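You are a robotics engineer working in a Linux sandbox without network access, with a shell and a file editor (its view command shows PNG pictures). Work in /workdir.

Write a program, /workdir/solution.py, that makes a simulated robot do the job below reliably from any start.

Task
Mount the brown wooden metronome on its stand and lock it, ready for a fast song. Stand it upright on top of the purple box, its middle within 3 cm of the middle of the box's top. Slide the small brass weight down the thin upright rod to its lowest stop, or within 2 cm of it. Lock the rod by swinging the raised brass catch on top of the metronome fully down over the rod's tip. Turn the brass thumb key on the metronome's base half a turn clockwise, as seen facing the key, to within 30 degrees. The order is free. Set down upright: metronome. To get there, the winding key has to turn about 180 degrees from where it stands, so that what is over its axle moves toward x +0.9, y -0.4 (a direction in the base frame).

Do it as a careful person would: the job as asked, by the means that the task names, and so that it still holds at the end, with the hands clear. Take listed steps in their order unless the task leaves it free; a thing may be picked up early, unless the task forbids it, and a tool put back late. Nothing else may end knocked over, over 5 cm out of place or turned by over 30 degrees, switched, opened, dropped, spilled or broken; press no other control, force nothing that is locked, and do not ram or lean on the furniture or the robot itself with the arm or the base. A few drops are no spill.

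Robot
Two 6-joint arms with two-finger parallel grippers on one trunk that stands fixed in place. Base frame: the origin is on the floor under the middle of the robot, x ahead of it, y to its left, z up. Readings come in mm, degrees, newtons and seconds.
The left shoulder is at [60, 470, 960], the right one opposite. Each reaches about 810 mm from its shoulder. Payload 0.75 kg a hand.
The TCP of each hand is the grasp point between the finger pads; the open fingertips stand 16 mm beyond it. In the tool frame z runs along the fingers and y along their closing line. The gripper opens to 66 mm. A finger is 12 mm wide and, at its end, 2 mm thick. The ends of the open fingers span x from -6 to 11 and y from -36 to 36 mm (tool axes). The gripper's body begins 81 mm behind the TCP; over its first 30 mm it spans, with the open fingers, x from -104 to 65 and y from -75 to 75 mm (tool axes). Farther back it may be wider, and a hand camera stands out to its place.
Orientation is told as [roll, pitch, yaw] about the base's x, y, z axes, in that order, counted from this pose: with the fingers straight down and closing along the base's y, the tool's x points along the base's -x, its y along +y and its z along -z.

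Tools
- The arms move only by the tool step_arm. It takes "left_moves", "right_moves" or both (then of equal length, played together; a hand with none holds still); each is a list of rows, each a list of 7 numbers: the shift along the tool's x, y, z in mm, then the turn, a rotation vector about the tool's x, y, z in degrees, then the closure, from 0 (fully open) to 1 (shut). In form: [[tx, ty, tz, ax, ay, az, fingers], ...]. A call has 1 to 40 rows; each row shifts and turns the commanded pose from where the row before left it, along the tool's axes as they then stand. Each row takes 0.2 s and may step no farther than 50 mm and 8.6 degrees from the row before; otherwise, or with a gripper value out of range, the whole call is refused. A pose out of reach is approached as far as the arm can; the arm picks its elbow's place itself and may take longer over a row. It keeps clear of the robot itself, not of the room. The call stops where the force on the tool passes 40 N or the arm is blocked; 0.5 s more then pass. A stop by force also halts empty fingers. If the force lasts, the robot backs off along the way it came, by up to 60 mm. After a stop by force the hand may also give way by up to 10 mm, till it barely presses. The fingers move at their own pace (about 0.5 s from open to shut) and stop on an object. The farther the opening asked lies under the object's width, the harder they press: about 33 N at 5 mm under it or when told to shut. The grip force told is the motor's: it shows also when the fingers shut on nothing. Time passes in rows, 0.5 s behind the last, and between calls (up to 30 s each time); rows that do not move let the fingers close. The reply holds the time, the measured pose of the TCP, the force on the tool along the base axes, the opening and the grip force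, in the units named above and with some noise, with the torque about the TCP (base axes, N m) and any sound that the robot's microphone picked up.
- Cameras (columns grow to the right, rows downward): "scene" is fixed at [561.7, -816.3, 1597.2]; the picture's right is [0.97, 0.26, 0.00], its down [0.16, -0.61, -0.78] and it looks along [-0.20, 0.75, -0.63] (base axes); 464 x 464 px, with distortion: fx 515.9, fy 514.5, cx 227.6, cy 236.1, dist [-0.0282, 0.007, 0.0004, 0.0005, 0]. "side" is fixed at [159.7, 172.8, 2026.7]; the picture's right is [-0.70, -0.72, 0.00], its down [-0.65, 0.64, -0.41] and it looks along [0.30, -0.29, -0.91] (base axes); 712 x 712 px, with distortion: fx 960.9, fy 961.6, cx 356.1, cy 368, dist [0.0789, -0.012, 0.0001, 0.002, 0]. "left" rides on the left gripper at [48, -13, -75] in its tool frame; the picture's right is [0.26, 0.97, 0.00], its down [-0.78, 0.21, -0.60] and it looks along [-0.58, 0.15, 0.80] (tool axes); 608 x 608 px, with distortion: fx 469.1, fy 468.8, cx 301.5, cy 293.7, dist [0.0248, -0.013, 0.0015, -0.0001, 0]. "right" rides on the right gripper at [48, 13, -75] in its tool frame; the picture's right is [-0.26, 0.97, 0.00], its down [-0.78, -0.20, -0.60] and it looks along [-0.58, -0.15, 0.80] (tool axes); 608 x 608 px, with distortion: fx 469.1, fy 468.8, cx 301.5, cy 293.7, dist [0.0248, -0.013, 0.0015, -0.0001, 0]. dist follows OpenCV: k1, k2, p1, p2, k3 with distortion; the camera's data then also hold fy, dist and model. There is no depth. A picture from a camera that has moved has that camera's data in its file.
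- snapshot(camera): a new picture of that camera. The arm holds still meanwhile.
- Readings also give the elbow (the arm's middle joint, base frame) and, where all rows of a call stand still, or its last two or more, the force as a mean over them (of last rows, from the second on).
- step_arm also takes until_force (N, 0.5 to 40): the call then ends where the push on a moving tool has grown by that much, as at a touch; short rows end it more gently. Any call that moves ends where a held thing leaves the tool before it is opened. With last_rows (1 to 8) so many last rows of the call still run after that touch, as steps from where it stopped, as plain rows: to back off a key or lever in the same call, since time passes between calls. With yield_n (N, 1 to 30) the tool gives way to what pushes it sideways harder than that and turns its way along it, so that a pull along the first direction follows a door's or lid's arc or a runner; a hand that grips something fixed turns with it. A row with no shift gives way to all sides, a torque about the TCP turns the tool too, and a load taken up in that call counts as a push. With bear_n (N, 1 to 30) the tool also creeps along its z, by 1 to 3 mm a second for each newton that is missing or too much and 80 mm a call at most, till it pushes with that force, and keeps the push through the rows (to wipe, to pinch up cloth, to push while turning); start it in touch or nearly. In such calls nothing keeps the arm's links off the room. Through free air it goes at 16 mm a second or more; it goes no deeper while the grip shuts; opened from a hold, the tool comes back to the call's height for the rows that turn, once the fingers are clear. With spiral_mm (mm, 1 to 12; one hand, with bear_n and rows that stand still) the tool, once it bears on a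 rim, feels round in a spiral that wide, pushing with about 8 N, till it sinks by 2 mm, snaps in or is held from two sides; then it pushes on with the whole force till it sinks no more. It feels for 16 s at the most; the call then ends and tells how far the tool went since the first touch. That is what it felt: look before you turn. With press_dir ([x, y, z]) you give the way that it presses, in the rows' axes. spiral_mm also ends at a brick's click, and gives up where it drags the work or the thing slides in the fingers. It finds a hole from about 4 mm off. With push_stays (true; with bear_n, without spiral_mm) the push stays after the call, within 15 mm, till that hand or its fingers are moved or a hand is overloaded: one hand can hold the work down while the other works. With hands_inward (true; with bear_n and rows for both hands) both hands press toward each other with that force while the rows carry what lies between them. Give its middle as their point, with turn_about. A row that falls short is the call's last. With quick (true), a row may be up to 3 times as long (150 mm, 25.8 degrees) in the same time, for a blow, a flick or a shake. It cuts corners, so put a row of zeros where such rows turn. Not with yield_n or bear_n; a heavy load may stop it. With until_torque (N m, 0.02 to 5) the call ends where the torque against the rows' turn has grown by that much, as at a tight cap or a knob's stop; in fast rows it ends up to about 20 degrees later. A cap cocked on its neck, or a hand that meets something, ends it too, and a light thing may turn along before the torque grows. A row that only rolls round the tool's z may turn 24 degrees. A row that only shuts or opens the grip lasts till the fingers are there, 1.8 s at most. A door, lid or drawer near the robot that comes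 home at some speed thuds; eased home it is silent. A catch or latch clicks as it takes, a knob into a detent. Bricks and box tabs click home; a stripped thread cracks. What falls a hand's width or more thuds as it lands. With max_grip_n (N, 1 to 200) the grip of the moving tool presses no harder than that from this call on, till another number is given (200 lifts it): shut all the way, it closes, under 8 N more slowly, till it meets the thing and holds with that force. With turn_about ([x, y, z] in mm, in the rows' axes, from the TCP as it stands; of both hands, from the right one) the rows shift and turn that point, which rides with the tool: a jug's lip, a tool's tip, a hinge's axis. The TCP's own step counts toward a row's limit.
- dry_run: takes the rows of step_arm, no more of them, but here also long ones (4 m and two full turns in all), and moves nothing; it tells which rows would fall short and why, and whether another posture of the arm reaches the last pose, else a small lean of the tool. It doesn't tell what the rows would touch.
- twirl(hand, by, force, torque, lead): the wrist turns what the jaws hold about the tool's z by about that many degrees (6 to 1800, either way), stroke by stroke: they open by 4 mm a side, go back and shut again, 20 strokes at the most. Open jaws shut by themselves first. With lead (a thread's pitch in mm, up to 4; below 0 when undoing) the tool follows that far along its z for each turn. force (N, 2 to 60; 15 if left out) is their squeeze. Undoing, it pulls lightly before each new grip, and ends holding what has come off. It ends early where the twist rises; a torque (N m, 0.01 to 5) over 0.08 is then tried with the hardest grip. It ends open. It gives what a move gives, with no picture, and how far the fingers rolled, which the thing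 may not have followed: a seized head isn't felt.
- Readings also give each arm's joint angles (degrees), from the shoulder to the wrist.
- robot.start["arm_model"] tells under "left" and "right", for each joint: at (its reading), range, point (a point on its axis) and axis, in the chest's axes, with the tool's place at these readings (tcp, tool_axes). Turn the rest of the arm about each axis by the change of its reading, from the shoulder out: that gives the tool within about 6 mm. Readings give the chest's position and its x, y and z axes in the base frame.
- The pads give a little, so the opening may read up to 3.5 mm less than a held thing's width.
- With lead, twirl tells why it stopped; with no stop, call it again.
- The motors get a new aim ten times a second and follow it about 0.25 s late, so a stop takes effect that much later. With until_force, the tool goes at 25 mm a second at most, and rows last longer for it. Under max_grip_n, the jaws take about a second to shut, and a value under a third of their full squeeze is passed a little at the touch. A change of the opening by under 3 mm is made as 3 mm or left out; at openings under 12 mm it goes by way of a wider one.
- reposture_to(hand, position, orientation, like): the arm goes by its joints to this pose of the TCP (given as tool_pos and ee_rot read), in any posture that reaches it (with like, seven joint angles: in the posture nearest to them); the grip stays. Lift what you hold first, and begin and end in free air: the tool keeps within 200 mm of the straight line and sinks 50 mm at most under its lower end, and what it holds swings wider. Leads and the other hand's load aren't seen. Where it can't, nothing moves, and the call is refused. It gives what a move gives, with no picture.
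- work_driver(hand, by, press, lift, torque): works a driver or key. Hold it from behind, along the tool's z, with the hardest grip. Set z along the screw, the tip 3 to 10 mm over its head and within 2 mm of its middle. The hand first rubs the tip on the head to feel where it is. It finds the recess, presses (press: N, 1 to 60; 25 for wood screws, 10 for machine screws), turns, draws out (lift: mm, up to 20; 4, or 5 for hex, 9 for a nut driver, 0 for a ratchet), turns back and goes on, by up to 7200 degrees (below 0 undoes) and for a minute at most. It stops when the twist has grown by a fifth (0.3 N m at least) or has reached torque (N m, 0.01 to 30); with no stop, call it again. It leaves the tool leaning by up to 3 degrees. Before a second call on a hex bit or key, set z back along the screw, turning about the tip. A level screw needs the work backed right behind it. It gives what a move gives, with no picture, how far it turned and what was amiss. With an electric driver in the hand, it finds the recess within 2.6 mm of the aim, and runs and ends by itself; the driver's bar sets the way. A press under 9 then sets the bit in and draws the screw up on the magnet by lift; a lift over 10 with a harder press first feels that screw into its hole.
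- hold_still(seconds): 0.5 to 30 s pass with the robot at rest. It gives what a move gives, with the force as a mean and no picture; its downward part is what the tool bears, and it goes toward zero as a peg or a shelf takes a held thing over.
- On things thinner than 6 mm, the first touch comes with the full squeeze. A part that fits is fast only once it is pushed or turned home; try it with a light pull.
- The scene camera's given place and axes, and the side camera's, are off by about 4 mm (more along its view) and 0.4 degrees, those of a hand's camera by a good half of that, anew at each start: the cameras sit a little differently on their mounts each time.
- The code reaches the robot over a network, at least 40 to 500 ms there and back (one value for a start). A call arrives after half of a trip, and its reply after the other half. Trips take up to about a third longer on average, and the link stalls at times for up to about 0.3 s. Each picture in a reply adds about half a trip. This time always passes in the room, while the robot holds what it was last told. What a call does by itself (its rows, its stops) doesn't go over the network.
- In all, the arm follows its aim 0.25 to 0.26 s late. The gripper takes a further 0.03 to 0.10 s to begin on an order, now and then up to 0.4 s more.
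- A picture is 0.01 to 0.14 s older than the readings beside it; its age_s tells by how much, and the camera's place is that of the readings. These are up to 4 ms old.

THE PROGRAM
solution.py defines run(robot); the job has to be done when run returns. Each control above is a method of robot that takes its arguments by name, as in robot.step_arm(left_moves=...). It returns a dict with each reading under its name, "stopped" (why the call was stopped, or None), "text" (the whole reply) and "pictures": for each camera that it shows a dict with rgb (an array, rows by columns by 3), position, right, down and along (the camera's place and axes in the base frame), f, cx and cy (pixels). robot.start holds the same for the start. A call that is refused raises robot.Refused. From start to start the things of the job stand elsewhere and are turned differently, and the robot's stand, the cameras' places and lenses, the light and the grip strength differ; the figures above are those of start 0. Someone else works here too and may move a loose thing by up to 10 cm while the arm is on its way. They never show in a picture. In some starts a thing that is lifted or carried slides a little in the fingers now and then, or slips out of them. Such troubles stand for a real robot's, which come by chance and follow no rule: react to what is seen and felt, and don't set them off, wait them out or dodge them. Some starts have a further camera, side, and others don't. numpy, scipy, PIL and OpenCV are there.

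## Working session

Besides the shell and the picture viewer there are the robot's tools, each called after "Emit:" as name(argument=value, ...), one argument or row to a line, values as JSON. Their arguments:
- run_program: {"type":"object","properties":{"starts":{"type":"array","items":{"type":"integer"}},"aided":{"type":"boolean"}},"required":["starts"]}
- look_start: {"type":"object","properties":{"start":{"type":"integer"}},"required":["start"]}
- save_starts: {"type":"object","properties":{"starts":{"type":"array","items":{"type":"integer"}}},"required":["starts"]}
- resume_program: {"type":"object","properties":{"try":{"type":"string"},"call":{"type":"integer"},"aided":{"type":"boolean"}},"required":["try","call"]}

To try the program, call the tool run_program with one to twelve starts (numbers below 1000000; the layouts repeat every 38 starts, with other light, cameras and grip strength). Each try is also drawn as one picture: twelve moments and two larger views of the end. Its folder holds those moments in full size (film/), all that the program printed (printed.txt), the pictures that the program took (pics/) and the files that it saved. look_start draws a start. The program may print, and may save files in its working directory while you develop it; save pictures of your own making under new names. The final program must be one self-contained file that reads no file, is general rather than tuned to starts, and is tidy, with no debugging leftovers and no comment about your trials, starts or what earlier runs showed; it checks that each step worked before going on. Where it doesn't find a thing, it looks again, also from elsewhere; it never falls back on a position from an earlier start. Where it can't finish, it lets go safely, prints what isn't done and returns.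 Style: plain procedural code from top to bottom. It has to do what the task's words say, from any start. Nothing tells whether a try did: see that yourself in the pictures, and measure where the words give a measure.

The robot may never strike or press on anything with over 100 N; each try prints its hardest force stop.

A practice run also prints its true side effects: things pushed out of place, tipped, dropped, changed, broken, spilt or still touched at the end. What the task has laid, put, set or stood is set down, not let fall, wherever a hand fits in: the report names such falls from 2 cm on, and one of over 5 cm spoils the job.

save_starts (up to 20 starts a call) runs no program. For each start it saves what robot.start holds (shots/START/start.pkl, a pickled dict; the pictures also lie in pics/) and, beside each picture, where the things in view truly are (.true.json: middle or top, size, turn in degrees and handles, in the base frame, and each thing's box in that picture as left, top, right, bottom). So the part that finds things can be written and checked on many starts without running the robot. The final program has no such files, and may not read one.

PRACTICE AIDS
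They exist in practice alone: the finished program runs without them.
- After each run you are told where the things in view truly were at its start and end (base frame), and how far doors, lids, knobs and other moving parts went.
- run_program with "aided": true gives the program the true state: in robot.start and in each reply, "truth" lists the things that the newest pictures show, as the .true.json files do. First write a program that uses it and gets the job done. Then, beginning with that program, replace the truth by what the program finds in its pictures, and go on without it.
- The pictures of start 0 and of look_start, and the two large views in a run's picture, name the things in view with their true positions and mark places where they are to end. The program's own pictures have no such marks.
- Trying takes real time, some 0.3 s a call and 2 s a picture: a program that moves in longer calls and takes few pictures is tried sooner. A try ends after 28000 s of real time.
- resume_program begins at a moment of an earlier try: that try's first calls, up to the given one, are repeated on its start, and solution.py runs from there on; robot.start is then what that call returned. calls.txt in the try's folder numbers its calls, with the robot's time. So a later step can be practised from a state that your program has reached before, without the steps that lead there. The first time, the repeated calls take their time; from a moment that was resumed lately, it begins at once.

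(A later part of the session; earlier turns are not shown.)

```bash
cd /workdir && ls && wc -l src/*.py && cat mk.sh && cat src/a_geom.py src/b_motion.py
```

```text
__pycache__
crop.py
dev
lay.py
mk.sh
mont.py
pics
runs
shots
solution.py
src
src_v1
start0
tile.py
   89 src/a_geom.py
  255 src/b_motion.py
  444 src/c_vision.py
  180 src/d_plan.py
  267 src/e_steps.py
   30 src/f_run.py
 1265 total
#!/bin/bash
cd /workdir; cat src/[a-f]_*.py "$@" > solution.py; python -m py_compile solution.py; python -m pyflakes solution.py 2>/dev/null
"""Set the metronome's weight, catch and key, and stand it on the purple box.

Lengths are in mm and angles in degrees; poses are 4x4 matrices. The metronome's frame has its origin
in the middle of its underside, x to the right as one faces the rod, y into the case and z up.
"""
import heapq
import itertools
import math

import cv2
import numpy as np
from numpy.linalg import inv, norm
from scipy.spatial.transform import Rotation

HANDS = ("left", "right")
MIRROR = {"left": -1, "right": 1}
TABLE_Z = 880.0
BOX_SIZE = (95.0, 150.0, 65.0)
TOWER_MIDDLE = 12.6
WEIGHT_LOWEST = 108.0
CATCH_HINGE = (0.0, -9.5, 223.0)
KEY_AXLE = (25.0, 0.0, 30.0)


# ---------------------------------------------------------------- poses

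def turn(axis, angle):
    """Pose turned about the axis "x", "y" or "z"."""
    i, j = {"x": (1, 2), "y": (2, 0), "z": (0, 1)}[axis]
    pose = np.eye(4)
    pose[i, i] = pose[j, j] = math.cos(math.radians(angle))
    pose[j, i] = math.sin(math.radians(angle))
    pose[i, j] = -pose[j, i]
    return pose


def shift(x, y, z):
    pose = np.eye(4)
    pose[:3, 3] = x, y, z
    return pose


def stepped(step):
    """Pose from a shift and a rotation vector."""
    pose = shift(*step[:3])
    pose[:3, :3] = cv2.Rodrigues(np.radians(np.asarray(step[3:], float)))[0]
    return pose


def step_between(a, b):
    """The shift and rotation vector that lead from pose a to pose b, in a's axes."""
    d = inv(a) @ b
    return np.r_[d[:3, 3], Rotation.from_matrix(d[:3, :3]).as_rotvec(degrees=True)]


def carried(pose, points):
    return np.asarray(points, float) @ pose[:3, :3].T + pose[:3, 3]


def wrap(angle, period=360):
    return (angle + period / 2) % period - period / 2


def standing(x, y, z, yaw):
    return shift(x, y, z) @ turn("z", yaw)


def yaw_of(pose):
    return math.degrees(math.atan2(pose[1, 0], pose[0, 0]))


def tilt_of(pose):
    return math.degrees(math.acos(min(1.0, max(-1.0, pose[2, 2]))))


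def level_distance(a, b):
    return norm(a[:2, 3] - b[:2, 3])


def is_raised(metronome):
    return metronome[2, 3] > TABLE_Z + BOX_SIZE[2] / 2


def between(a, b, mm, deg):
    """Poses along the straight way from a (left out) to b, at most mm and deg apart."""
    step = step_between(a, b)
    count = max(1, math.ceil(norm(step[:3]) / mm), math.ceil(norm(step[3:]) / deg))
    return [a @ stepped(step * (i + 1) / count) for i in range(count)]



# ---------------------------------------------------------------- the arms' geometry

UPPER_ARM, FOREARM, HAND_LENGTH, ELBOW_BEND = 305.9, 300.0, 200.0, 11.31
JOINT_LIMITS = np.array([(-172, 172), (-100, 68), (12, 172), (-172, 172), (-102, 122), (-173, 173)])
COMPLIANCE = np.array([0, 0.3, 0.3, 0.6, 0.6, 0.6])  # degrees per N m
FINGERS_DOWN = np.diag([-1.0, 1.0, -1.0, 1.0])
HAND_BALLS = np.array(
    [(2, side * y, z, r) for side in (-1, 1) for y, z, r in ((35, 10, 8), (38, -10, 12), (42, -35, 18), (46, -62, 24))]
    + [(x, y, -100, 25) for x in (-15, 20) for y in (-52, -18, 18, 52)]
    + [(46, 0, -88, 22), (-50, 0, -110, 28), (-80, 0, -105, 28), (0, 0, -140, 42), (0, 0, -195, 42)])


def shoulder(hand):
    return np.array([60.0, -470.0 * MIRROR[hand], 960.0])


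def aimed(azimuth, pitch, roll=0.0):
    """Tool turned so that its fingers point along azimuth and pitch down; at roll 0 its camera is below."""
    return turn("z", azimuth) @ turn("y", 90 + pitch) @ turn("z", roll)


def elbow_pose(hand, joints):
    return (shift(*shoulder(hand)) @ turn("z", MIRROR[hand] * joints[0]) @ turn("y", joints[1] + ELBOW_BEND)
            @ shift(0, 0, UPPER_ARM) @ turn("y", joints[2] - ELBOW_BEND))


def tool_pose(hand, joints):
    return (elbow_pose(hand, joints) @ shift(0, 0, FOREARM) @ turn("z", MIRROR[hand] * joints[3])
            @ turn("y", joints[4]) @ turn("z", MIRROR[hand] * joints[5]) @ shift(0, 0, HAND_LENGTH))


def postures(hand, pose):
    """The joint angles that reach a pose, whatever their limits."""
    wrist = pose[:3, 3] - HAND_LENGTH * pose[:3, 2] - shoulder(hand)
    span = norm(wrist)
    if not 60 < span < UPPER_ARM + FOREARM:
        return []
    heading = math.degrees(math.atan2(wrist[1], wrist[0]))
    lean = math.degrees(math.atan2(math.hypot(wrist[0], wrist[1]), wrist[2]))
    upper = lean - math.degrees(math.acos((UPPER_ARM ** 2 + span ** 2 - FOREARM ** 2) / (2 * UPPER_ARM * span)))
    lower = lean + math.degrees(math.acos((FOREARM ** 2 + span ** 2 - UPPER_ARM ** 2) / (2 * FOREARM * span)))
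    m = (turn("z", heading) @ turn("y", lower)).T[:3, :3] @ pose[:3, :3]
    twist, roll = math.degrees(math.atan2(m[1, 2], m[0, 2])), math.degrees(math.atan2(m[2, 1], -m[2, 0]))
    side = MIRROR[hand]
    return [np.array([side * heading, upper - ELBOW_BEND, lower - upper + ELBOW_BEND, side * wrap(twist + flip),
                      tilt_of(m) * (-1 if flip else 1), side * wrap(roll + flip)]) for flip in (0, 180)]


def within_limits(joints, margin=0):
    return bool(np.all(joints > JOINT_LIMITS[:, 0] + margin) and np.all(joints < JOINT_LIMITS[:, 1] - margin))


def joint_path(hand, poses, joints, margin=0):
    """Joint angles along poses, going on smoothly from the given ones; None where the arm can't follow."""
    path = []
    for pose in poses:
        nearest = min(postures(hand, pose), key=lambda q: abs(q - joints).sum(), default=None)
        if nearest is None or not within_limits(nearest, margin) or abs(nearest - joints).max() > 50:
            return None
        joints = nearest
        path.append(joints)
    return path


def arm_balls(hand, joints):
    """Centres and radii of balls that fill the hand and the forearm."""
    forearm = carried(elbow_pose(hand, joints), np.linspace((0, 0, 0), (0, 0, FOREARM), 7))
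    return np.r_[carried(tool_pose(hand, joints), HAND_BALLS[:, :3]), forearm], np.r_[HAND_BALLS[:, 3], np.full(7, 40)]


def clearance(hand, joints, obstacles):
    """The least room between the arm and the table or the obstacles, each a pose and two corners."""
    centres, radii = arm_balls(hand, joints)
    room = (centres[:, 2] - radii).min() - TABLE_Z
    for pose, low, high in obstacles:
        local = carried(inv(pose), centres)
        room = min(room, (norm(np.maximum(0, np.maximum(low - local, local - high)), axis=1) - radii).min())
    return room


def joint_line(hand, a, b):
    """Joint angles from a (left out) to b, in steps that fit one row each."""
    poses = [tool_pose(hand, q) for q in np.linspace(a, b, 9)]
    steps = 8 * np.array([step_between(p, n) for p, n in zip(poses, poses[1:])])
    count = math.ceil(max(1, norm(steps[:, :3], axis=1).max() / 35, norm(steps[:, 3:], axis=1).max() / 7.5,
                          abs(b - a).max() / 12))
    return list(np.linspace(a, b, count + 1)[1:])


def route(hand, a, b, obstacles):
    """A free way between two postures, drawing the arm in and up as far as needed."""
    def drawn_in(joints, amount):
        return np.r_[joints[0], max(joints[1] - amount, min(joints[1], -65)),
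                     min(joints[2] + 0.8 * amount, max(joints[2], 135)), joints[3:]]

    needed = min(45, clearance(hand, a, obstacles) - 2, clearance(hand, b, obstacles) - 2)
    amounts = (0, 12, 25, 45, 70)
    for first, last in sorted(((i, j) for i in amounts for j in amounts), key=sum):
        stops = [a, drawn_in(a, first), drawn_in(b, last), b]
        path = [q for u, v in zip(stops, stops[1:]) if abs(u - v).max() > 0 for q in joint_line(hand, u, v)]
        if all(clearance(hand, q, obstacles) >= needed for q in path):
            return path
    return None


# ---------------------------------------------------------------- moving

def read_pose(hand, reading):
    pose = shift(*reading[hand + "_tool_pos"])
    pose[:3, :3] = Rotation.from_euler("xyz", reading[hand + "_ee_rot"], degrees=True).as_matrix()
    return pose @ FINGERS_DOWN


def take_pose(arm, pose):
    """Sharpen the joint readings by the steadier reading of the tool's pose."""
    exact = joint_path(arm["hand"], [pose], arm["read"], -8)
    if exact and abs(exact[0] - arm["read"]).max() < 8:
        arm["read"] = exact[0]


def take_reading(arm, reading):
    arm["reading"] = reading
    arm["read"] = np.delete(np.array(reading[arm["hand"] + "_joint angles"], float), 2)
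    arm["gap"] = reading[arm["hand"] + "_finger_gap"]
    take_pose(arm, read_pose(arm["hand"], reading))


def joints_of(arm):
    """The true joint angles: the readings plus the offsets that the hand's camera has revealed."""
    return arm["read"] + arm["offsets"]


def pose_of(arm):
    return tool_pose(arm["hand"], joints_of(arm))


def levers(hand, joints):
    """For each joint, the lever in metres that a weight in the hand has."""
    heights = [tool_pose(hand, joints + d)[2, 3] for d in 0.01 * np.eye(6)]
    return (heights - tool_pose(hand, joints)[2, 3]) / math.radians(0.01) / 1000


def command(arm, joints):
    """The pose to ask for so that the soft joints come to rest at these angles, given the way they last moved."""
    lever = (UPPER_ARM * math.sin(math.radians(joints[1] + ELBOW_BEND))
             + FOREARM * math.sin(math.radians(joints[1] + joints[2])))
    falling = np.array([-0.3, 0.2 - lever / 175, -0.9, 0.0, -0.4, -0.3]) + arm["trail"][0]
    rising = np.array([0.1, 0.7 - lever / 550, 0.1, 0.6, 0.3, 0.3]) + arm["trail"][1]
    lead = falling + (rising - falling) * (arm["side"] + 1) / 2
    if arm["load"]:
        lead += arm["load"] * COMPLIANCE * levers(arm["hand"], joints)
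    return tool_pose(arm["hand"], joints - arm["offsets"] + lead)


def send(arm, poses):
    """Command these poses, one a row; tells whether the arm went all the way."""
    rows = []
    for pose in poses:
        for part in between(arm["aim"], pose, 49, 8.5):
            rows.append([float(v) for v in step_between(arm["aim"], part)] + [arm["closure"]])
            arm["aim"] = part
    for first in range(0, len(rows), 40):
        reading = arm["robot"].step_arm(**{arm["hand"] + "_moves": rows[first:first + 40]})
        take_reading(arm, reading)
        if reading["stopped"]:
            print("The", arm["hand"], "arm was", reading["stopped"])
            arm.update(aim=read_pose(arm["hand"], reading), side=np.zeros(6), aim_known=False)
            return False
    return True


def pin_aim(arm):
    """In free air, command the present pose outright, so that the rows that follow start from a known pose."""
    hand, reading = arm["hand"], arm["reading"]
    try:
        take_reading(arm, arm["robot"].reposture_to(hand=hand, position=reading[hand + "_tool_pos"],
                                                    orientation=reading[hand + "_ee_rot"], like=reading[hand + "_joint angles"]))
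    except arm["robot"].Refused:
        return
    arm.update(aim=read_pose(hand, reading), aim_known=True)


def stairs(path):
    """The same way, begun in small stairs on which shoulder and elbow lift together and then sink together.

    When they work against each other in a stretched arm, their friction alone reads as a large force.
    """
    eased, count = [], 0
    for a, b in zip(path, path[1:]):
        fine = np.linspace(a, b, math.ceil(abs(b - a)[1] / 0.8) + 1)
        for u, v in zip(fine, fine[1:]) if count < 10 else ():
            top = np.r_[v[0], np.minimum(u, v)[1:3] - 0.15, v[3:]]
            eased += [top, top, top, v, v]
            count += 1
        eased.append(b)
    return eased


def follow(arm, path, free=True, tries=4):
    """Go along joint angles, leading each joint by its lag, which is learnt on the way where the tool is free."""
    gap, rows = arm["gap"], path
    for _ in range(tries):
        poses, last = [], joints_of(arm)
        for joints in rows:
            arm["side"] = np.clip(arm["side"] + (joints - last) / 0.06, -1, 1)
            poses.append(command(arm, joints))
            last = joints
        if send(arm, poses + poses[-1:]):
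            miss = np.clip(last - joints_of(arm), -1, 1) * (abs(arm["side"]) > 0.99) * free
            miss[[3, 5]] *= abs(last[4]) > 10
            arm["trail"] += 0.7 * miss * np.array([arm["side"] < 0, arm["side"] > 0])
            return True
        if abs(arm["gap"] - gap) > 15:
            break
        path = path[norm(path - joints_of(arm), axis=1).argmin():]
        rows = stairs([joints_of(arm)] + path)
    return False


def glide(arm, stops, mm=12, deg=4, free=True, tries=4):
    """Go in straight lines through the poses in stops."""
    poses = [pose_of(arm)]
    for stop in stops:
        poses += between(poses[-1], stop, mm, deg)
    path = joint_path(arm["hand"], poses[1:], joints_of(arm), -2)
    return path is not None and follow(arm, path, free, tries)


def press(arm, stops, mm):
    """Go through poses at which the hand is meant to touch something."""
    return glide(arm, stops, mm, free=False, tries=1)


def settle(arm, pose, within=1.5, mm=12):
    """Go straight to a pose in free air, and correct until the readings agree."""
    for _ in range(4):
        if not glide(arm, [pose], mm):
            return False
        if level_distance(pose_of(arm), pose) < within > abs(pose_of(arm) - pose)[2, 3]:
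            return True
    return norm((pose_of(arm) - pose)[:3, 3]) < within + 3


def travel(arm, joints, obstacles):
    if not arm["aim_known"]:
        pin_aim(arm)
    path = route(arm["hand"], joints_of(arm), joints, obstacles)
    return path is not None and (not path or follow(arm, path))


def set_gap(arm, gap):
    arm["closure"] = 1 - gap / 66
    return send(arm, [arm["aim"]] * 2) or send(arm, [arm["aim"]] * 2)
```

```bash
cd /workdir && cat src/c_vision.py
```

```text
# ---------------------------------------------------------------- shapes

BLOCK_EDGES = np.array([(a, a | b) for a in range(8) for b in (1, 2, 4) if not a & b])
BLOCK_FACES = np.array([(0, 4, 2), (1, 3, 5), (0, 1, 4), (2, 6, 3), (0, 2, 1), (4, 5, 6)])
FINGER_HULL = [(-4, -1, 17), (10, -1, 17), (-4, 4, 17), (10, 4, 17), (-25, 2, -48), (-25, 20, -48),
               (22, 28, -48), (26, 2, -48)]
FINGER_OUTLINE = [((-1.26, -0.36, 16), (8.03, -0.36, 16)), ((-1.26, -0.36, 16), (-19.72, 4.75, -35)),
                  ((8.03, 3.0, 16), (18.69, 23.96, -35))]


def block(x, y, z, top_x=None):
    """The corners of a block, which tapers to top_x if that is given."""
    return np.array([((top_x if k and top_x else x)[i], y[j], z[k])
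                     for k in (0, 1) for j in (0, 1) for i in (0, 1)], float)


def metronome_parts(weight=153.0, catch=80.0, key=0.0, rod=0.0):
    """The blocks of the metronome, for a height of the weight and angles of catch, key and rod."""
    swing = shift(0, 0, 55) @ turn("y", rod) @ shift(0, 0, -55)
    hinge = shift(*CATCH_HINGE) @ turn("x", -catch)
    return {
        "base": block((-54.5, 54.5), (-44.3, 44.3), (0, 59.8)),
        "tower": block((-49.3, 49.3), (-14.4, 39.7), (59.8, 220.3), (-14.6, 14.6)),
        "scale": block((-11.4, 11.4), (-15.0, -13), (74.4, 206.8)),
        "rod": carried(swing, block((-2.2, 2.2), (-27.5, -26), (61, 215))),
        "weight": carried(swing, block((-9.3, 9.3), (-33.7, -22.5), (weight - 8.3, weight + 7.7))),
        "key": carried(shift(*KEY_AXLE) @ turn("y", key), block((-13.5, 13.5), (-72.5, -57), (-2.7, 2.7))),
        "catch": carried(hinge, block((-8.2, 8.2), (-35, 0), (-0.5, 2.3))),
        "left prong": carried(hinge, block((-7.5, -3.8), (-24, -13), (-14.5, -0.5))),
        "right prong": carried(hinge, block((3.8, 7.5), (-24, -13), (-14.5, -0.5))),
    }


def box_parts():
    x, y, z = BOX_SIZE
    return {"box": block((-x / 2, x / 2), (-y / 2, y / 2), (0, z))}


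def shape(parts, names=None):
    """The edges of the named parts, and the face planes of all parts, which may hide them."""
    solids = np.array(list(parts.values()))
    corner = solids[:, BLOCK_FACES]
    normal = np.cross(corner[:, :, 1] - corner[:, :, 0], corner[:, :, 2] - corner[:, :, 0])
    normal /= norm(normal, axis=2, keepdims=True)
    blocks = np.array([parts[name] for name in names or parts])
    return {"blocks": blocks, "edges": blocks[:, BLOCK_EDGES].reshape(-1, 2, 3), "normal": normal,
            "offset": (normal * corner[:, :, 0]).sum(2), "slack": 0.6}


def hidden(model, points, eye):
    """Which points the model's solids hide from the eye."""
    if "normal" not in model:
        return np.zeros(len(points), bool)
    depth = np.einsum("sfk,pk->psf", model["normal"], points) - model["offset"] + 0.3
    rate = np.einsum("sfk,pk->psf", model["normal"], eye - points)
    cross = -depth / np.where(abs(rate) < 1e-9, 1e-9, rate)
    return (np.where(rate < 0, cross, 0).max(2) < np.where(rate >= 0, cross, 1).min(2)).any(1)


# ---------------------------------------------------------------- pictures

def camera_pose(picture):
    u, _, v = np.linalg.svd(np.c_[picture["right"], picture["down"], picture["along"]])
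    pose = shift(*picture["position"])
    pose[:3, :3] = u @ v
    return pose


def prepared(picture, eye):
    """A picture with its gradients; eye is the camera's pose in the frame in which poses are wanted."""
    smooth = cv2.GaussianBlur(np.asarray(picture["rgb"], np.float32), (0, 0), 1.0)
    logs = np.log(smooth + 12)
    free = np.zeros(smooth.shape[:2], np.uint8)
    free[4:-4, 4:-4] = 1
    return {"rgb": smooth, "gx": cv2.Sobel(logs, -1, 1, 0) / 8, "gy": cv2.Sobel(logs, -1, 0, 1) / 8,
            "free": free, "eye": eye, "from_base": inv(eye), "maps": {},
            "focal": np.array([picture["f"], picture.get("fy", picture["f"])]),
            "centre": np.array([picture["cx"], picture["cy"]]), "dist": picture.get("dist", np.zeros(5))}


def pixels(view, pose, points):
    p = carried(view["from_base"] @ pose, points)
    xy = np.clip(p[..., :2] / np.maximum(p[..., 2:], 1), -20, 20)
    x, y = np.moveaxis(np.clip(xy, -0.8, 0.8), -1, 0)
    k1, k2, p1, p2, k3 = view["dist"]
    r = x * x + y * y
    bend = np.stack([2 * p1 * x * y + p2 * (r + 2 * x * x), p1 * (r + 2 * y * y) + 2 * p2 * x * y], -1)
    return (xy * (1 + r * (k1 + r * (k2 + r * k3)))[..., None] + bend) * view["focal"] + view["centre"]


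def ground_point(view, pixel, z):
    """Where the ray through a pixel meets the height z."""
    flat = cv2.undistortPoints(((pixel - view["centre"]) / view["focal"]).reshape(1, 1, 2), np.eye(3),
                               np.asarray(view["dist"], float)).ravel()
    ray, origin = view["eye"][:3, :3] @ np.r_[flat, 1], view["eye"][:3, 3]
    return origin + ray * (z - origin[2]) / min(ray[2], -1e-3)


def read(image, places):
    places = places.astype(np.float32)
    return cv2.remap(image, places[..., 0], places[..., 1], cv2.INTER_LINEAR)


def silhouette(view, pose, blocks):
    mask = np.zeros_like(view["free"])
    for corners in blocks:
        cv2.fillConvexPoly(mask, cv2.convexHull(pixels(view, pose, corners).round().astype(np.int32)), 1)
    return mask


def ignore(view, pose, blocks, margin):
    """Leave what these blocks cover out of all fits."""
    view["free"] &= 1 - cv2.dilate(silhouette(view, pose, blocks), np.ones((2 * margin + 1,) * 2))
    view["maps"] = {}


def ignore_arm(view, arm):
    centres, radii = arm_balls(arm["hand"], joints_of(arm))
    centres = np.r_[centres, np.linspace(shoulder(arm["hand"]), centres[-7], 7)]
    sizes = (np.r_[radii, np.full(7, 45)] + 10) * view["focal"][0] / np.maximum(carried(view["from_base"], centres)[:, 2], 100)
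    for (x, y), size in zip(pixels(view, np.eye(4), centres), sizes):
        cv2.circle(view["free"], (int(x), int(y)), int(size), 0, -1)


def purple(view):
    r, g, b = np.moveaxis(view["rgb"], 2, 0)
    return (b > 1.12 * g + 2) & (r > 1.05 * g) & (b > 0.55 * r)


def wooden(view):
    r, g, b = np.moveaxis(view["rgb"], 2, 0)
    return (r > 1.12 * g) & (g > 0.92 * b) & (r > 1.25 * b)


# ---------------------------------------------------------------- fitting a shape to a picture's edges

def edge_pieces(view, pose, model, length):
    """The model's visible edges, cut into pieces of about that many pixels."""
    edges = model["edges"]
    ends = pixels(view, pose, edges)
    span = np.minimum(norm(ends[:, 1] - ends[:, 0], axis=1), 1500)
    count = np.where(span < length / 4, 0, np.maximum(1, np.round(span / length))).astype(int)
    edge = np.repeat(np.arange(len(edges)), count)
    index = np.arange(len(edge)) - np.repeat(np.cumsum(count) - count, count)
    share = np.c_[index + 0.1, index + 0.9] / count[edge, None]
    pieces = edges[edge, :1] + share[..., None] * (edges[edge, 1:] - edges[edge, :1])
    eye = (inv(pose) @ view["eye"])[:3, 3]
    return pieces[~hidden(model, pieces.reshape(-1, 3), eye).reshape(-1, 2).any(1)]


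def edge_maps(view, shrink, pad):
    """For twelve directions, how clearly an edge of that direction passes near each pixel."""
    if (shrink, pad) not in view["maps"]:
        gx, gy, free = (cv2.resize(view[name], None, fx=1 / shrink, fy=1 / shrink, interpolation=cv2.INTER_AREA)
                        for name in ("gx", "gy", "free"))
        xx, yy, xy = (gx * gx).mean(2), (gy * gy).mean(2), (gx * gy).mean(2)
        maps = []
        for angle in np.arange(12) * math.pi / 6:
            match = np.maximum(0, ((xx - yy) * math.cos(angle) + 2 * xy * math.sin(angle)) / (xx + yy + 1e-9))
            clear = cv2.dilate(match ** 3 * (xx + yy) / (xx + yy + 0.025 ** 2), np.ones((3, 3)))
            clear = cv2.GaussianBlur(clear, (0, 0), 1.0)
            clear = np.where(free > 0, clear - cv2.blur(clear, (25, 25)), 0.05)
            maps.append(np.pad(clear, pad, constant_values=0.05).astype(np.float32))
        view["maps"][shrink, pad] = maps
    return view["maps"][shrink, pad]


def best_slide(view, pose, model, reach, shrink):
    """Slide the model's outline over the picture: the best score and its shift in pixels."""
    r = int(reach / shrink)
    maps = edge_maps(view, shrink, 2 * r)
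    ends = pixels(view, pose, edge_pieces(view, pose, model, 4 * shrink + 2))
    along = ends[:, 1] - ends[:, 0]
    direction = np.round(np.arctan2(along[:, 1], along[:, 0]) / math.pi * 12 + 6).astype(int) % 12
    corner = np.round((ends.mean(1) + 0.5) / shrink - 0.5).astype(int) + r
    length = norm(along, axis=1).astype(np.float32)
    total = np.zeros((2 * r + 1, 2 * r + 1), np.float32)
    for (x, y), d, w in zip(corner, direction, length):
        if 0 <= x < maps[0].shape[1] - 2 * r and 0 <= y < maps[0].shape[0] - 2 * r:
            total += maps[d][y:y + 2 * r + 1, x:x + 2 * r + 1] * w
    y, x = np.unravel_index(total.argmax(), total.shape)
    return total[y, x] / max(length.sum(), 1), np.array([x - r, y - r]) * shrink


def nearest_edges(view, pose, pieces, reach):
    """For each piece: its normal, the distance to the picture's edge, that edge's clearness, the length seen."""
    ends = pixels(view, pose, pieces)
    along = ends[:, 1] - ends[:, 0]
    length = np.maximum(norm(along, axis=1), 1e-6)
    normal = np.c_[-along[:, 1], along[:, 0]] / length[:, None]
    offsets = np.arange(-reach - 1, reach + 1.1, 0.5)
    line = ends[:, :1] + np.linspace(0, 1, 6)[:, None] * along[:, None]
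    grid = (line[:, :, None] + offsets[:, None] * normal[:, None, None]).reshape(len(pieces), -1, 2)
    slope = read(view["gx"], grid) * normal[:, :1, None] + read(view["gy"], grid) * normal[:, 1:, None]
    strength = np.sqrt((slope.reshape(len(pieces), 6, -1, 3).mean(1) ** 2).mean(2))
    clear = strength ** 2 / (strength ** 2 + 0.02 ** 2)
    peak = (strength[:, 1:-1] >= strength[:, :-2]) & (strength[:, 1:-1] > strength[:, 2:])
    merit = peak * (clear * strength ** 0.3)[:, 1:-1] * np.exp(-(offsets[1:-1] / reach) ** 2)
    rows, best = np.arange(len(pieces)), merit.argmax(1) + 1
    before, top, after = (strength[rows, best + i] for i in (-1, 0, 1))
    seen = read(view["free"], ends).min(1) > 0
    found = seen & (merit.max(1) > 0)
    distance = offsets[best] + 0.25 * (before - after) / np.minimum(before - 2 * top + after, -1e-9)
    return normal, np.where(found, distance, 0), clear[rows, best] * found, length * seen


def refine(view, pose, model, spread, reaches=(10, 7, 5, 4, 3, 3), length=20, expected=None):
    """Draw the model onto the picture's edges; spread is the covariance of its six axes about the expected pose.

    Returns the pose with its covariance, the share of the visible outline that lies on edges, and that
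    length in pixels.
    """
    expected, stiffness = pose if expected is None else expected, inv(spread)
    nudges = [stepped(d) for d in 0.1 * np.eye(6)]
    for reach in reaches:
        pieces = edge_pieces(view, pose, model, length)
        if len(pieces) < 4:
            return {"pose": pose, "spread": spread, "share": 0.0, "length": 0.0}
        normal, distance, clear, seen = nearest_edges(view, pose, pieces, reach)
        middle = pieces.mean(1)
        here = pixels(view, pose, middle)
        slope = np.stack([((pixels(view, pose @ n, middle) - here) * normal).sum(1) / 0.1 for n in nudges], 1)
        noise = 1 + model.get("slack", 0) * view["focal"][0] / norm(carried(view["from_base"] @ pose, middle), axis=1)
        step, pull = np.zeros(6), stiffness @ step_between(expected, pose)
        for _ in range(6):
            w = clear * seen / length / (noise * (1 + ((distance - slope @ step) / (0.3 * reach * noise ** 0.5)) ** 2)) ** 2
            firmness = slope.T @ (w[:, None] * slope) + stiffness
            step = np.linalg.solve(firmness, slope.T @ (w * distance) - pull)
        pose = pose @ stepped(step)
    matched = (seen * clear * np.exp(-((distance - slope @ step) / (1.7 * noise ** 0.5)) ** 2)).sum()
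    return {"pose": pose, "spread": inv(firmness), "share": matched / max(seen.sum(), 1), "length": matched}


def spreads(*deviations):
    return np.diag(np.square(deviations, dtype=float))


def rough_poses(view, guess, model, reach):
    """The likeliest poses of a model whose outline lies within reach pixels of the guess."""
    middle = carried(view["from_base"] @ guess, model["blocks"].mean((0, 1)))
    ray = middle / norm(middle)
    starts = []
    for roll in (-6, -3, 0, 3, 6):
        for scale in (0.92, 1, 1.08):
            moved = shift(*(middle * scale)) @ stepped(np.r_[0, 0, 0, ray * roll]) @ shift(*-middle)
            score, slide = best_slide(view, view["eye"] @ moved @ view["from_base"] @ guess, model, reach, 4)
            aim = ray / max(ray[2], 0.3) + np.r_[slide / view["focal"], 0]
            swing = stepped(np.r_[0, 0, 0, np.degrees(np.cross(ray, aim / norm(aim)))])
            starts.append((score, view["eye"] @ swing @ moved @ view["from_base"] @ guess))
    return [guess] + [pose for _, pose in sorted(starts, key=lambda s: -s[0])[:5]]


def search_table(views, model, colour, z, places, yaws, spread, slop=0.2):
    """The best upright pose at height z within spread of one of the places, judged in all the views.

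    The cameras may be turned by about slop degrees from how they are told.
    """
    top = model["blocks"][..., 2].max()
    starts = []
    for view in views:
        found = []
        reach = spread * view["focal"][0] / norm(view["eye"][:3, 3] - np.r_[np.mean(places, 0), z])
        for x, y in places:
            for yaw in yaws:
                pose = standing(x, y, z, yaw)
                score, slide = best_slide(view, pose, model, reach, 2)
                point = ground_point(view, pixels(view, pose, (0, 0, top / 3)) + slide, z + top / 3)
                found.append((score, standing(point[0], point[1], z, yaw)))
        starts += [pose for _, pose in sorted(found, key=lambda s: -s[0])[:16]]
    best = {"score": -1.0}
    masks = [colour(view) for view in views]
    for pose in starts:
        fits = []
        for view, mask in zip(views, masks):
            fit = refine(view, pose, model, spreads(30, 30, 7.5 * slop, slop, slop, 10), (6, 4, 3, 2, 2), 10)
            inside = (silhouette(view, fit["pose"], model["blocks"]) & view["free"]) > 0
            whole = read(view["free"], pixels(view, fit["pose"], model["blocks"])).mean()
            score = fit["share"] * min(1, (mask & inside).sum() / (0.6 * inside.sum() + 1)) * min(1, whole / 0.7)
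            fits.append((score, fit["pose"]))
        weight = np.array([score for score, _ in fits]) ** 6 + 1e-12
        score = 0.5 * (max(s for s, _ in fits) + np.mean([s for s, _ in fits]))
        if score > best["score"]:
            mean = np.average([p for _, p in fits], 0, weight)
            best = {"score": score, "pose": standing(mean[0, 3], mean[1, 3], z, yaw_of(mean))}
    return best



# ---------------------------------------------------------------- the hands' cameras

def on_both_fingers(points, gap):
    points = np.asarray(points, float) + (0, gap / 2, 0)
    return np.array([points, points * (1, -1, 1)])


def fit_mount(picture, told):
    """Where the camera truly sits on the hand, from the outline of the open fingers."""
    view = prepared(picture, told)
    model = {"edges": on_both_fingers(FINGER_OUTLINE, 66).reshape(-1, 2, 3)}
    fits = [refine(view, shift(*start), model, spreads(2, 1.5, 2.5, 0.2, 0.2, 0.2), (14, 9, 6, 4, 3, 3))
            for start in np.r_[np.zeros((1, 3)), 3 * np.eye(3), -3 * np.eye(3)]]
    best = max(fits, key=lambda fit: fit["share"] - 0.003 * norm(fit["pose"][:3, 3]))
    return {"mount": inv(best["pose"]) @ told, "share": best["share"]}


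def hand_view(arm):
    """A new picture from the hand, with its fingers left out."""
    picture = arm["robot"].snapshot(camera=arm["hand"])["pictures"][arm["hand"]]
    take_pose(arm, camera_pose(picture) @ inv(arm["told mount"]))
    if arm["gap"] > 65 and arm["camera"]["share"] < 0.9:
        arm["camera"] = max(arm["camera"], fit_mount(picture, arm["told mount"]), key=lambda fit: fit["share"])
    view = prepared(picture, pose_of(arm) @ arm["camera"]["mount"])
    ignore(view, pose_of(arm), on_both_fingers(FINGER_HULL, arm["gap"]), 3)
    return view


# ---------------------------------------------------------------- what is believed
# One Kalman filter holds the offsets of both arms' joint readings, the places (x, y, z, yaw) of the two
# things, and the error that the fixed cameras make in all places alike.

SLOTS = {"left": slice(0, 6), "right": slice(6, 12), "metronome": slice(12, 16), "box": slice(16, 20),
         "cameras": slice(20, 22)}
FIRST_SPREAD = spreads(*(1.0, 1.1, 1.3, 2.7, 2.0, 3.0) * 2, *(500, 500, 1, 180) * 2, 7, 7)
LOOSE = spreads(40, 40, 0, 12)
RESTARTS = np.array([(0, 0, 4, 0), (0, 0, 9, 0), (0, 0, 0, 3), (0, 0, 0, 7), (6, 0, 0, 0), (0, 6, 0, 0)])


def place_of(job, name):
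    return standing(*job["mean"][SLOTS[name]])


def believe(job, name, pose, mm, deg):
    """Start afresh with a thing's place."""
    slot = SLOTS[name]
    job["mean"][slot] = *pose[:3, 3], yaw_of(pose)
    job["spread"][slot], job["spread"][:, slot] = 0, 0
    job["spread"][slot, slot] = spreads(mm, mm, 0.7, deg)


def doubt(job, name, mm, deg):
    job["spread"][SLOTS[name], SLOTS[name]] += spreads(mm, mm, 0, deg)


def believe_cameras(job, name, pose):
    """Start afresh with a place that the fixed cameras show, and that shares their error."""
    believe(job, name, pose, 4, 2)
    link = np.eye(len(job["mean"]))
    link[SLOTS[name], SLOTS["cameras"]] = np.eye(4, 2)
    job["mean"][:], job["spread"][:] = link @ job["mean"], link @ job["spread"] @ link.T


def sensitivity(job, arm, name):
    """How the thing's apparent pose depends on the filter's values, and the covariance of all other errors."""
    tool, thing, place = pose_of(arm), place_of(job, name), job["mean"][SLOTS[name]]
    slope = np.zeros((6, len(job["mean"])))
    slope[:, SLOTS[arm["hand"]]] = np.transpose(
        [step_between(thing, tool @ inv(tool_pose(arm["hand"], joints_of(arm) + d)) @ thing) for d in 0.01 * np.eye(6)])
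    slope[:, SLOTS[name]] = np.transpose([step_between(thing, standing(*(place + d))) for d in 0.01 * np.eye(4)])
    other = np.transpose([step_between(thing, tool @ stepped(d) @ inv(tool) @ thing) for d in 0.01 * np.eye(6)])
    return 100 * slope, 1e4 * other @ spreads(1.3, 1.3, 1.3, 0.4, 0.4, 0.4) @ other.T


def sight(job, arm, view, name, model):
    """Fit a thing in a hand's picture and learn from it; returns its pose as that hand sees it, or None.

    The thing is taken either to be where it is believed to be, or to have been moved.
    """
    guess, tool = place_of(job, name), pose_of(arm)
    slope, noise = sensitivity(job, arm, name)

    def attempt(start, moved):
        prior = job["spread"].copy()
        prior[SLOTS[name], SLOTS[name]] += moved * LOOSE
        spread = slope @ prior @ slope.T + noise
        fit = refine(view, start, model, spread, expected=guess)
        step = step_between(guess, fit["pose"])
        merit = (1.2 - 0.2 * moved) * fit["length"] * fit["share"] / (1 + (step @ inv(spread) @ step / 50) ** 2)
        return dict(fit, merit=merit, moved=moved, prior=prior, before=spread, step=step)

    fits = [attempt(start, moved) for start in rough_poses(view, guess, model, 100) for moved in (0, 1)]
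    fit = max(fits, key=lambda f: f["merit"])
    fits += [attempt(fit["pose"] @ standing(*sign * nudge), fit["moved"]) for nudge in RESTARTS for sign in (-1, 1)]
    fit = max(fits, key=lambda f: f["merit"])
    view["fit"] = fit
    if fit["share"] < 0.6 or fit["length"] < 400:
        return None
    gain = fit["prior"] @ slope.T @ inv(fit["before"])
    job["mean"] += gain @ fit["step"]
    job["spread"][:] = fit["prior"] - gain @ (fit["before"] - fit["spread"]) @ gain.T
    view["eye"] = pose_of(arm) @ inv(tool) @ view["eye"]
    view["from_base"] = inv(view["eye"])
    return pose_of(arm) @ inv(tool) @ fit["pose"]


# ---------------------------------------------------------------- reading the movable parts

BRASS_PARTS = {"weight": (("weight",), np.arange(WEIGHT_LOWEST - 4, 202, 2)),
               "catch": (("catch", "left prong", "right prong"), np.arange(-4, 85, 4)),
               "key": (("key",), np.arange(-90, 90, 5))}


def outline_match(view, pose, model, reach=3):
    """The length of the model's outline that lies on edges, and its whole visible length."""
    pieces = edge_pieces(view, pose, model, 10)
    if len(pieces) == 0:
        return 0.0, 0.0
    _, distance, clear, seen = nearest_edges(view, pose, pieces, reach)
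    return (seen * clear * np.exp(-(1.5 * distance / reach) ** 2)).sum(), seen.sum()


def gauge(view, pose, state, name):
    """The height or angle of a brass part, from its colour and outline; None if the picture doesn't tell."""
    names, values = BRASS_PARTS[name]
    case = silhouette(view, pose, [metronome_parts()[part] for part in ("base", "tower")]) > 0
    free = view["free"] > 0
    if not (case & free).any():
        return None
    yellow = np.log((view["rgb"][..., 1] + 4) / (view["rgb"][..., 2] + 4))
    brass = np.clip((yellow - np.median(yellow[case & free]) - 0.1) / 0.3, 0, 1)
    if (inv(pose) @ view["eye"])[1, 3] > -15:
        free &= ~case
    rows = []
    for value in values:
        model = shape(metronome_parts(**dict(state, **{name: value})), names)
        whole = silhouette(view, pose, model["blocks"]) > 0
        inside = read(view["free"], pixels(view, pose, model["blocks"])).mean()
        rows.append((brass[whole & free].sum(), (whole & free).sum(), *outline_match(view, pose, model), inside))
    colour, area, matched, length, inside = np.transpose(rows)
    score = (colour - 0.4 * area) / (area.max() + 1) + (matched - 0.3 * length) / (length.max() + 1)
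    best = score.argmax()
    view["gauge"] = name, values[best], score[best], colour[best] / (area[best] + 1), area[best], matched[best] / (length[best] + 1), inside[best], score[best] - score[abs(values - values[best]) > 12].max()
    if inside[best] < 0.7 or area.max() < 150 or colour[best] < 0.4 * area[best] - 40 or matched[best] < 0.35 * length[best] - 10:
        return None
    return float(values[best])


def rod_angle(view, pose, state):
    """How far the rod leans, from its outline."""
    def match(angle):
        return outline_match(view, pose, shape(metronome_parts(**dict(state, rod=angle)), ("rod", "weight")), 2)[0]

    rough = max(np.arange(-28, 28.1, 0.25), key=match)
    return max(rough + np.arange(-0.25, 0.26, 0.05), key=match)
```

```bash
cd /workdir && cat src/d_plan.py
```

```text
# ---------------------------------------------------------------- the hand's ways, in the metronome's frame
# Each way begins with a far and a near place from which the hand's camera looks. At azimuth 0 the hand
# comes from the front, at 180 from behind.

def fingertip(y, z, pitch, azimuth=0):
    """Tool pose with the lowest corner of the fingertips at y, z in the rod's plane."""
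    return shift(0, y, z) @ aimed(90 + azimuth, pitch) @ shift(-8, 0, -16)


def around(distance, z, pitch, azimuth):
    """Tool pose with the fingertips that far short of the tower's middle."""
    return shift(0, TOWER_MIDDLE, 0) @ turn("z", azimuth) @ fingertip(-distance, z, pitch)


def grasp_way(pitch, azimuth):
    """Takes the tower over the metronome's centre of mass."""
    last = {0: 11.5, 90: 3, 180: -8.5}[abs(azimuth)]
    return [around(distance, z, pitch, azimuth)
            for distance, z in ((155, 100 + 1.8 * pitch), (80, 143 + pitch), (42, 181), (last, 179))]


def weight_way(pitch, azimuth=0):
    """Straddles the rod between the weight and the catch, and comes down on the weight."""
    stops = (-140, 100 + 1.8 * pitch), (-75, 135 + pitch), (-42, 171), (-28.5, 170), (-28.5, WEIGHT_LOWEST - 2)
    return [fingertip(y, z, pitch, azimuth) for y, z in stops]


def catch_way(pitch, azimuth):
    """Comes down behind the raised catch and follows it through its arc."""
    stops = (8, 274), (8, 251), (-8, 249), (-18, 243), (-25, 232), (-27.5, 224), (-27.5, 218)
    return [around(distance, z, pitch, azimuth) for distance, z in ((155, 110 + 1.8 * pitch), (95, 195 + 0.7 * pitch), (70, 274))] \
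        + [fingertip(y, z, pitch, azimuth) for y, z in stops]


def key_pose(y, angle):
    """Level tool on the key's axle, its fingers lying flat on a key that stands at this angle."""
    return shift(KEY_AXLE[0], y, KEY_AXLE[2]) @ aimed(90, 0, angle - 90)


def key_way(start, end):
    return [key_pose(y, start) for y in (-185, -140, -71)] + [key_pose(-71, a) for a in np.linspace(start, end, 7)[1:]] \
        + [key_pose(-140, end)]


def carry_way(start, goal, box):
    """The poses of the carried metronome: low over the table, and just clear of the box where that is near."""
    length, swing = level_distance(start, goal), wrap(yaw_of(goal) - yaw_of(start))
    shares = np.linspace(0, 1, 2 + int(max(length / 40, abs(swing) / 15)))
    poses = [standing(*(start[:3, 3] + s * (goal[:3, 3] - start[:3, 3])), yaw_of(start) + s * swing) for s in shares]
    for pose in poses:
        pose[2, 3] = TABLE_Z + 20 + BOX_SIZE[2] * np.clip((260 - level_distance(pose, box)) / 80, 0, 1)
    return poses


# ---------------------------------------------------------------- planning

def obstacles_for(hand, metronome, box, touching=False):
    """What an arm has to keep clear of: the box, the other arm, the room's sides, the table's far part."""
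    far = max(metronome[0, 3], box[0, 3]) + 140
    blocks = [(box, (-48, -75, 0), (48, 75, 65)), (shift(0, 470 * MIRROR[hand], 0), (-60, -80, 900), (400, 80, 1500)),
              (np.eye(4), (-999, 660, 0), (2000, 999, 2000)), (np.eye(4), (-999, -999, 0), (2000, -660, 2000)),
              (np.eye(4), (far, -999, 0), (2000, 999, TABLE_Z + 130))]
    if not touching:
        blocks += [(metronome, (-55, -75, 0), (55, 45, 60)), (metronome, (-45, -45, 60), (45, 40, 262))]
    return [(pose, np.array(low), np.array(high)) for pose, low, high in blocks]


def ease(hand, poses, obstacles=None):
    """How easily an arm follows these poses (up to 1; under 0 it can't), and its posture at the first."""
    best = -1, None
    for first in postures(hand, poses[0]):
        path = joint_path(hand, poses, first)
        if path is None:
            continue
        path = np.array(path)
        span = 2 * 303 * np.cos(np.radians(path[:, 2] - ELBOW_BEND) / 2)
        margins = [1, (np.minimum(path - JOINT_LIMITS[:, 0], JOINT_LIMITS[:, 1] - path).min() - 5) / 15,
                   (592 - span.max()) / 42, (span.min() - 170) / 60, (abs(path[:, 4]).min() - 8) / 12]
        if min(margins) > 0 and obstacles:
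            margins.append((min(clearance(hand, q, obstacles) for q in path) - 2) / 10)
        score = min(margins) - abs(path[:, 3]).max() / 2000
        best = max(best, (score, path[0]), key=lambda b: b[0])
    return best


def cost_of(step):
    return 0.5 + 2 * (1 - step["score"]) ** 2 + 0.7 / step["score"]


def ways_for(kind, key_turn):
    """The ways to do a kind of step, each under its pitch and azimuth, with how well it suits."""
    if kind == "key":
        return {(0, 0): (key_way(*key_turn), 1)}
    steep, any_pitch = (40, 30, 50, 20), (30, 20, 40, 10, 50, 0)
    make, sides = {
        "catch": (catch_way, {0: (1, steep), 45: (0.85, steep), 90: (0.8, steep + (10, 0)), 135: (0.8, steep),
                              180: (0.8, steep)}),
        "weight": (weight_way, {0: (1, (30, 20, 37, 10))}),
        "carry": (grasp_way, {0: (1, any_pitch), 90: (0.75, any_pitch), 180: (1, any_pitch)})}[kind]
    return {(pitch, wrap(sign * azimuth)): (make(pitch, sign * azimuth), merit - 0.02 * rank)
            for azimuth, (merit, pitches) in sides.items() for sign in (-1, 1) for rank, pitch in enumerate(pitches)}


def offers(kind, ways, metronome, box, failures):
    """The steps of one kind that an arm can do on the metronome in this pose, the easiest first."""
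    found = []
    for hand in HANDS:
        obstacles = obstacles_for(hand, metronome, box, True)[kind == "key":]
        for angles, (way, merit) in ways.items():
            score, joints = ease(hand, [metronome @ pose for pose in way], obstacles)
            if score > 0:
                name = kind, hand, *angles
                found.append({"kind": kind, "hand": hand, "name": name, "way": way, "joints": joints,
                              "score": score * merit * 0.6 ** failures.count(name)})
    return sorted(found, key=cost_of)


def footprints_clash(metronome, box):
    corners = (-55, -75, 0), (55, -75, 0), (55, 45, 0), (-55, 45, 0)
    rim = np.concatenate([np.linspace(a, b, 8) for a, b in zip(corners, corners[1:] + corners[:1])])
    return (abs(carried(inv(box) @ metronome, rim)[:, :2]) < np.array(BOX_SIZE[:2]) / 2 + 20).all(1).any()


def resting_places(metronome, box):
    """Where the metronome stands, and where it may be put: on the box, or on the table on the way there."""
    places, toward = [metronome], (box - metronome)[:2, 3] / max(level_distance(box, metronome), 1)
    for yaw in yaw_of(metronome) + np.arange(0, 360, 15):
        places.append(standing(*box[:2, 3], TABLE_Z + BOX_SIZE[2], yaw))
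        for distance in () if is_raised(metronome) else (-40, 0, 70, 140):
            spot = standing(*(metronome[:2, 3] + distance * toward), TABLE_Z, yaw)
            if distance < level_distance(box, metronome) and not footprints_clash(spot, box):
                places.append(spot)
    return places


def carry_ease(step, start, goal, box):
    path = [start] + carry_way(start, goal, box) + [goal]
    return ease(step["hand"], [pose @ step["way"][-1] for pose in path])[0]


def plan(metronome, box, todo, key_turn, failures):
    """The cheapest list of steps that does what is left; the metronome may be set down and taken anew on the way.

    The catch comes first, since it only closes over a rod that stands upright, and the key comes last, since
    a wound metronome swings unless it is locked.
    """
    ways = {kind: ways_for(kind, key_turn) for kind in ("catch", "weight", "key", "carry")}
    places, known = resting_places(metronome, box), {}

    def possible(kind, place):
        if (kind, place) not in known:
            known[kind, place] = offers(kind, ways[kind], places[place], box, failures)
        return known[kind, place]

    if "catch" in todo and possible("catch", 0):
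        return possible("catch", 0)[:1]
    queue, done, order = [(0, 0, 0, tuple(todo), [])], set(), itertools.count(1)
    while queue:
        cost, _, place, left, steps = heapq.heappop(queue)
        last = steps[-1] if steps else {}
        if (place, left) in done or "goal" in last and carry_ease(last, last["start"], last["goal"], box) < last["score"] / 2:
            continue
        if not left:
            return steps
        done.add((place, left))
        here = places[place]
        moves = [(step, place, left[0], 0) for step in possible(left[0], place)[:1] if left[0] != "carry"]
        grips = {step["name"]: step for step in possible("carry", place)}
        for goal, there in list(enumerate(places))[1:]:
            if is_raised(there) or not is_raised(here):
                extra = 1.5 + abs(wrap(yaw_of(there) - yaw_of(here))) / 300 + level_distance(here, there) / 1000
                moves += [(dict(grips[end["name"]], score=min(grips[end["name"]]["score"], end["score"]), start=here, goal=there),
                           goal, "carry" if is_raised(there) else None, extra)
                          for end in possible("carry", goal) if end["name"] in grips]
        for step, goal, finished, extra in moves:
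            rest = tuple(kind for kind in left if kind != finished)
            heapq.heappush(queue, (cost + cost_of(step) + extra, next(order), goal, rest, steps + [step]))
    return None
```

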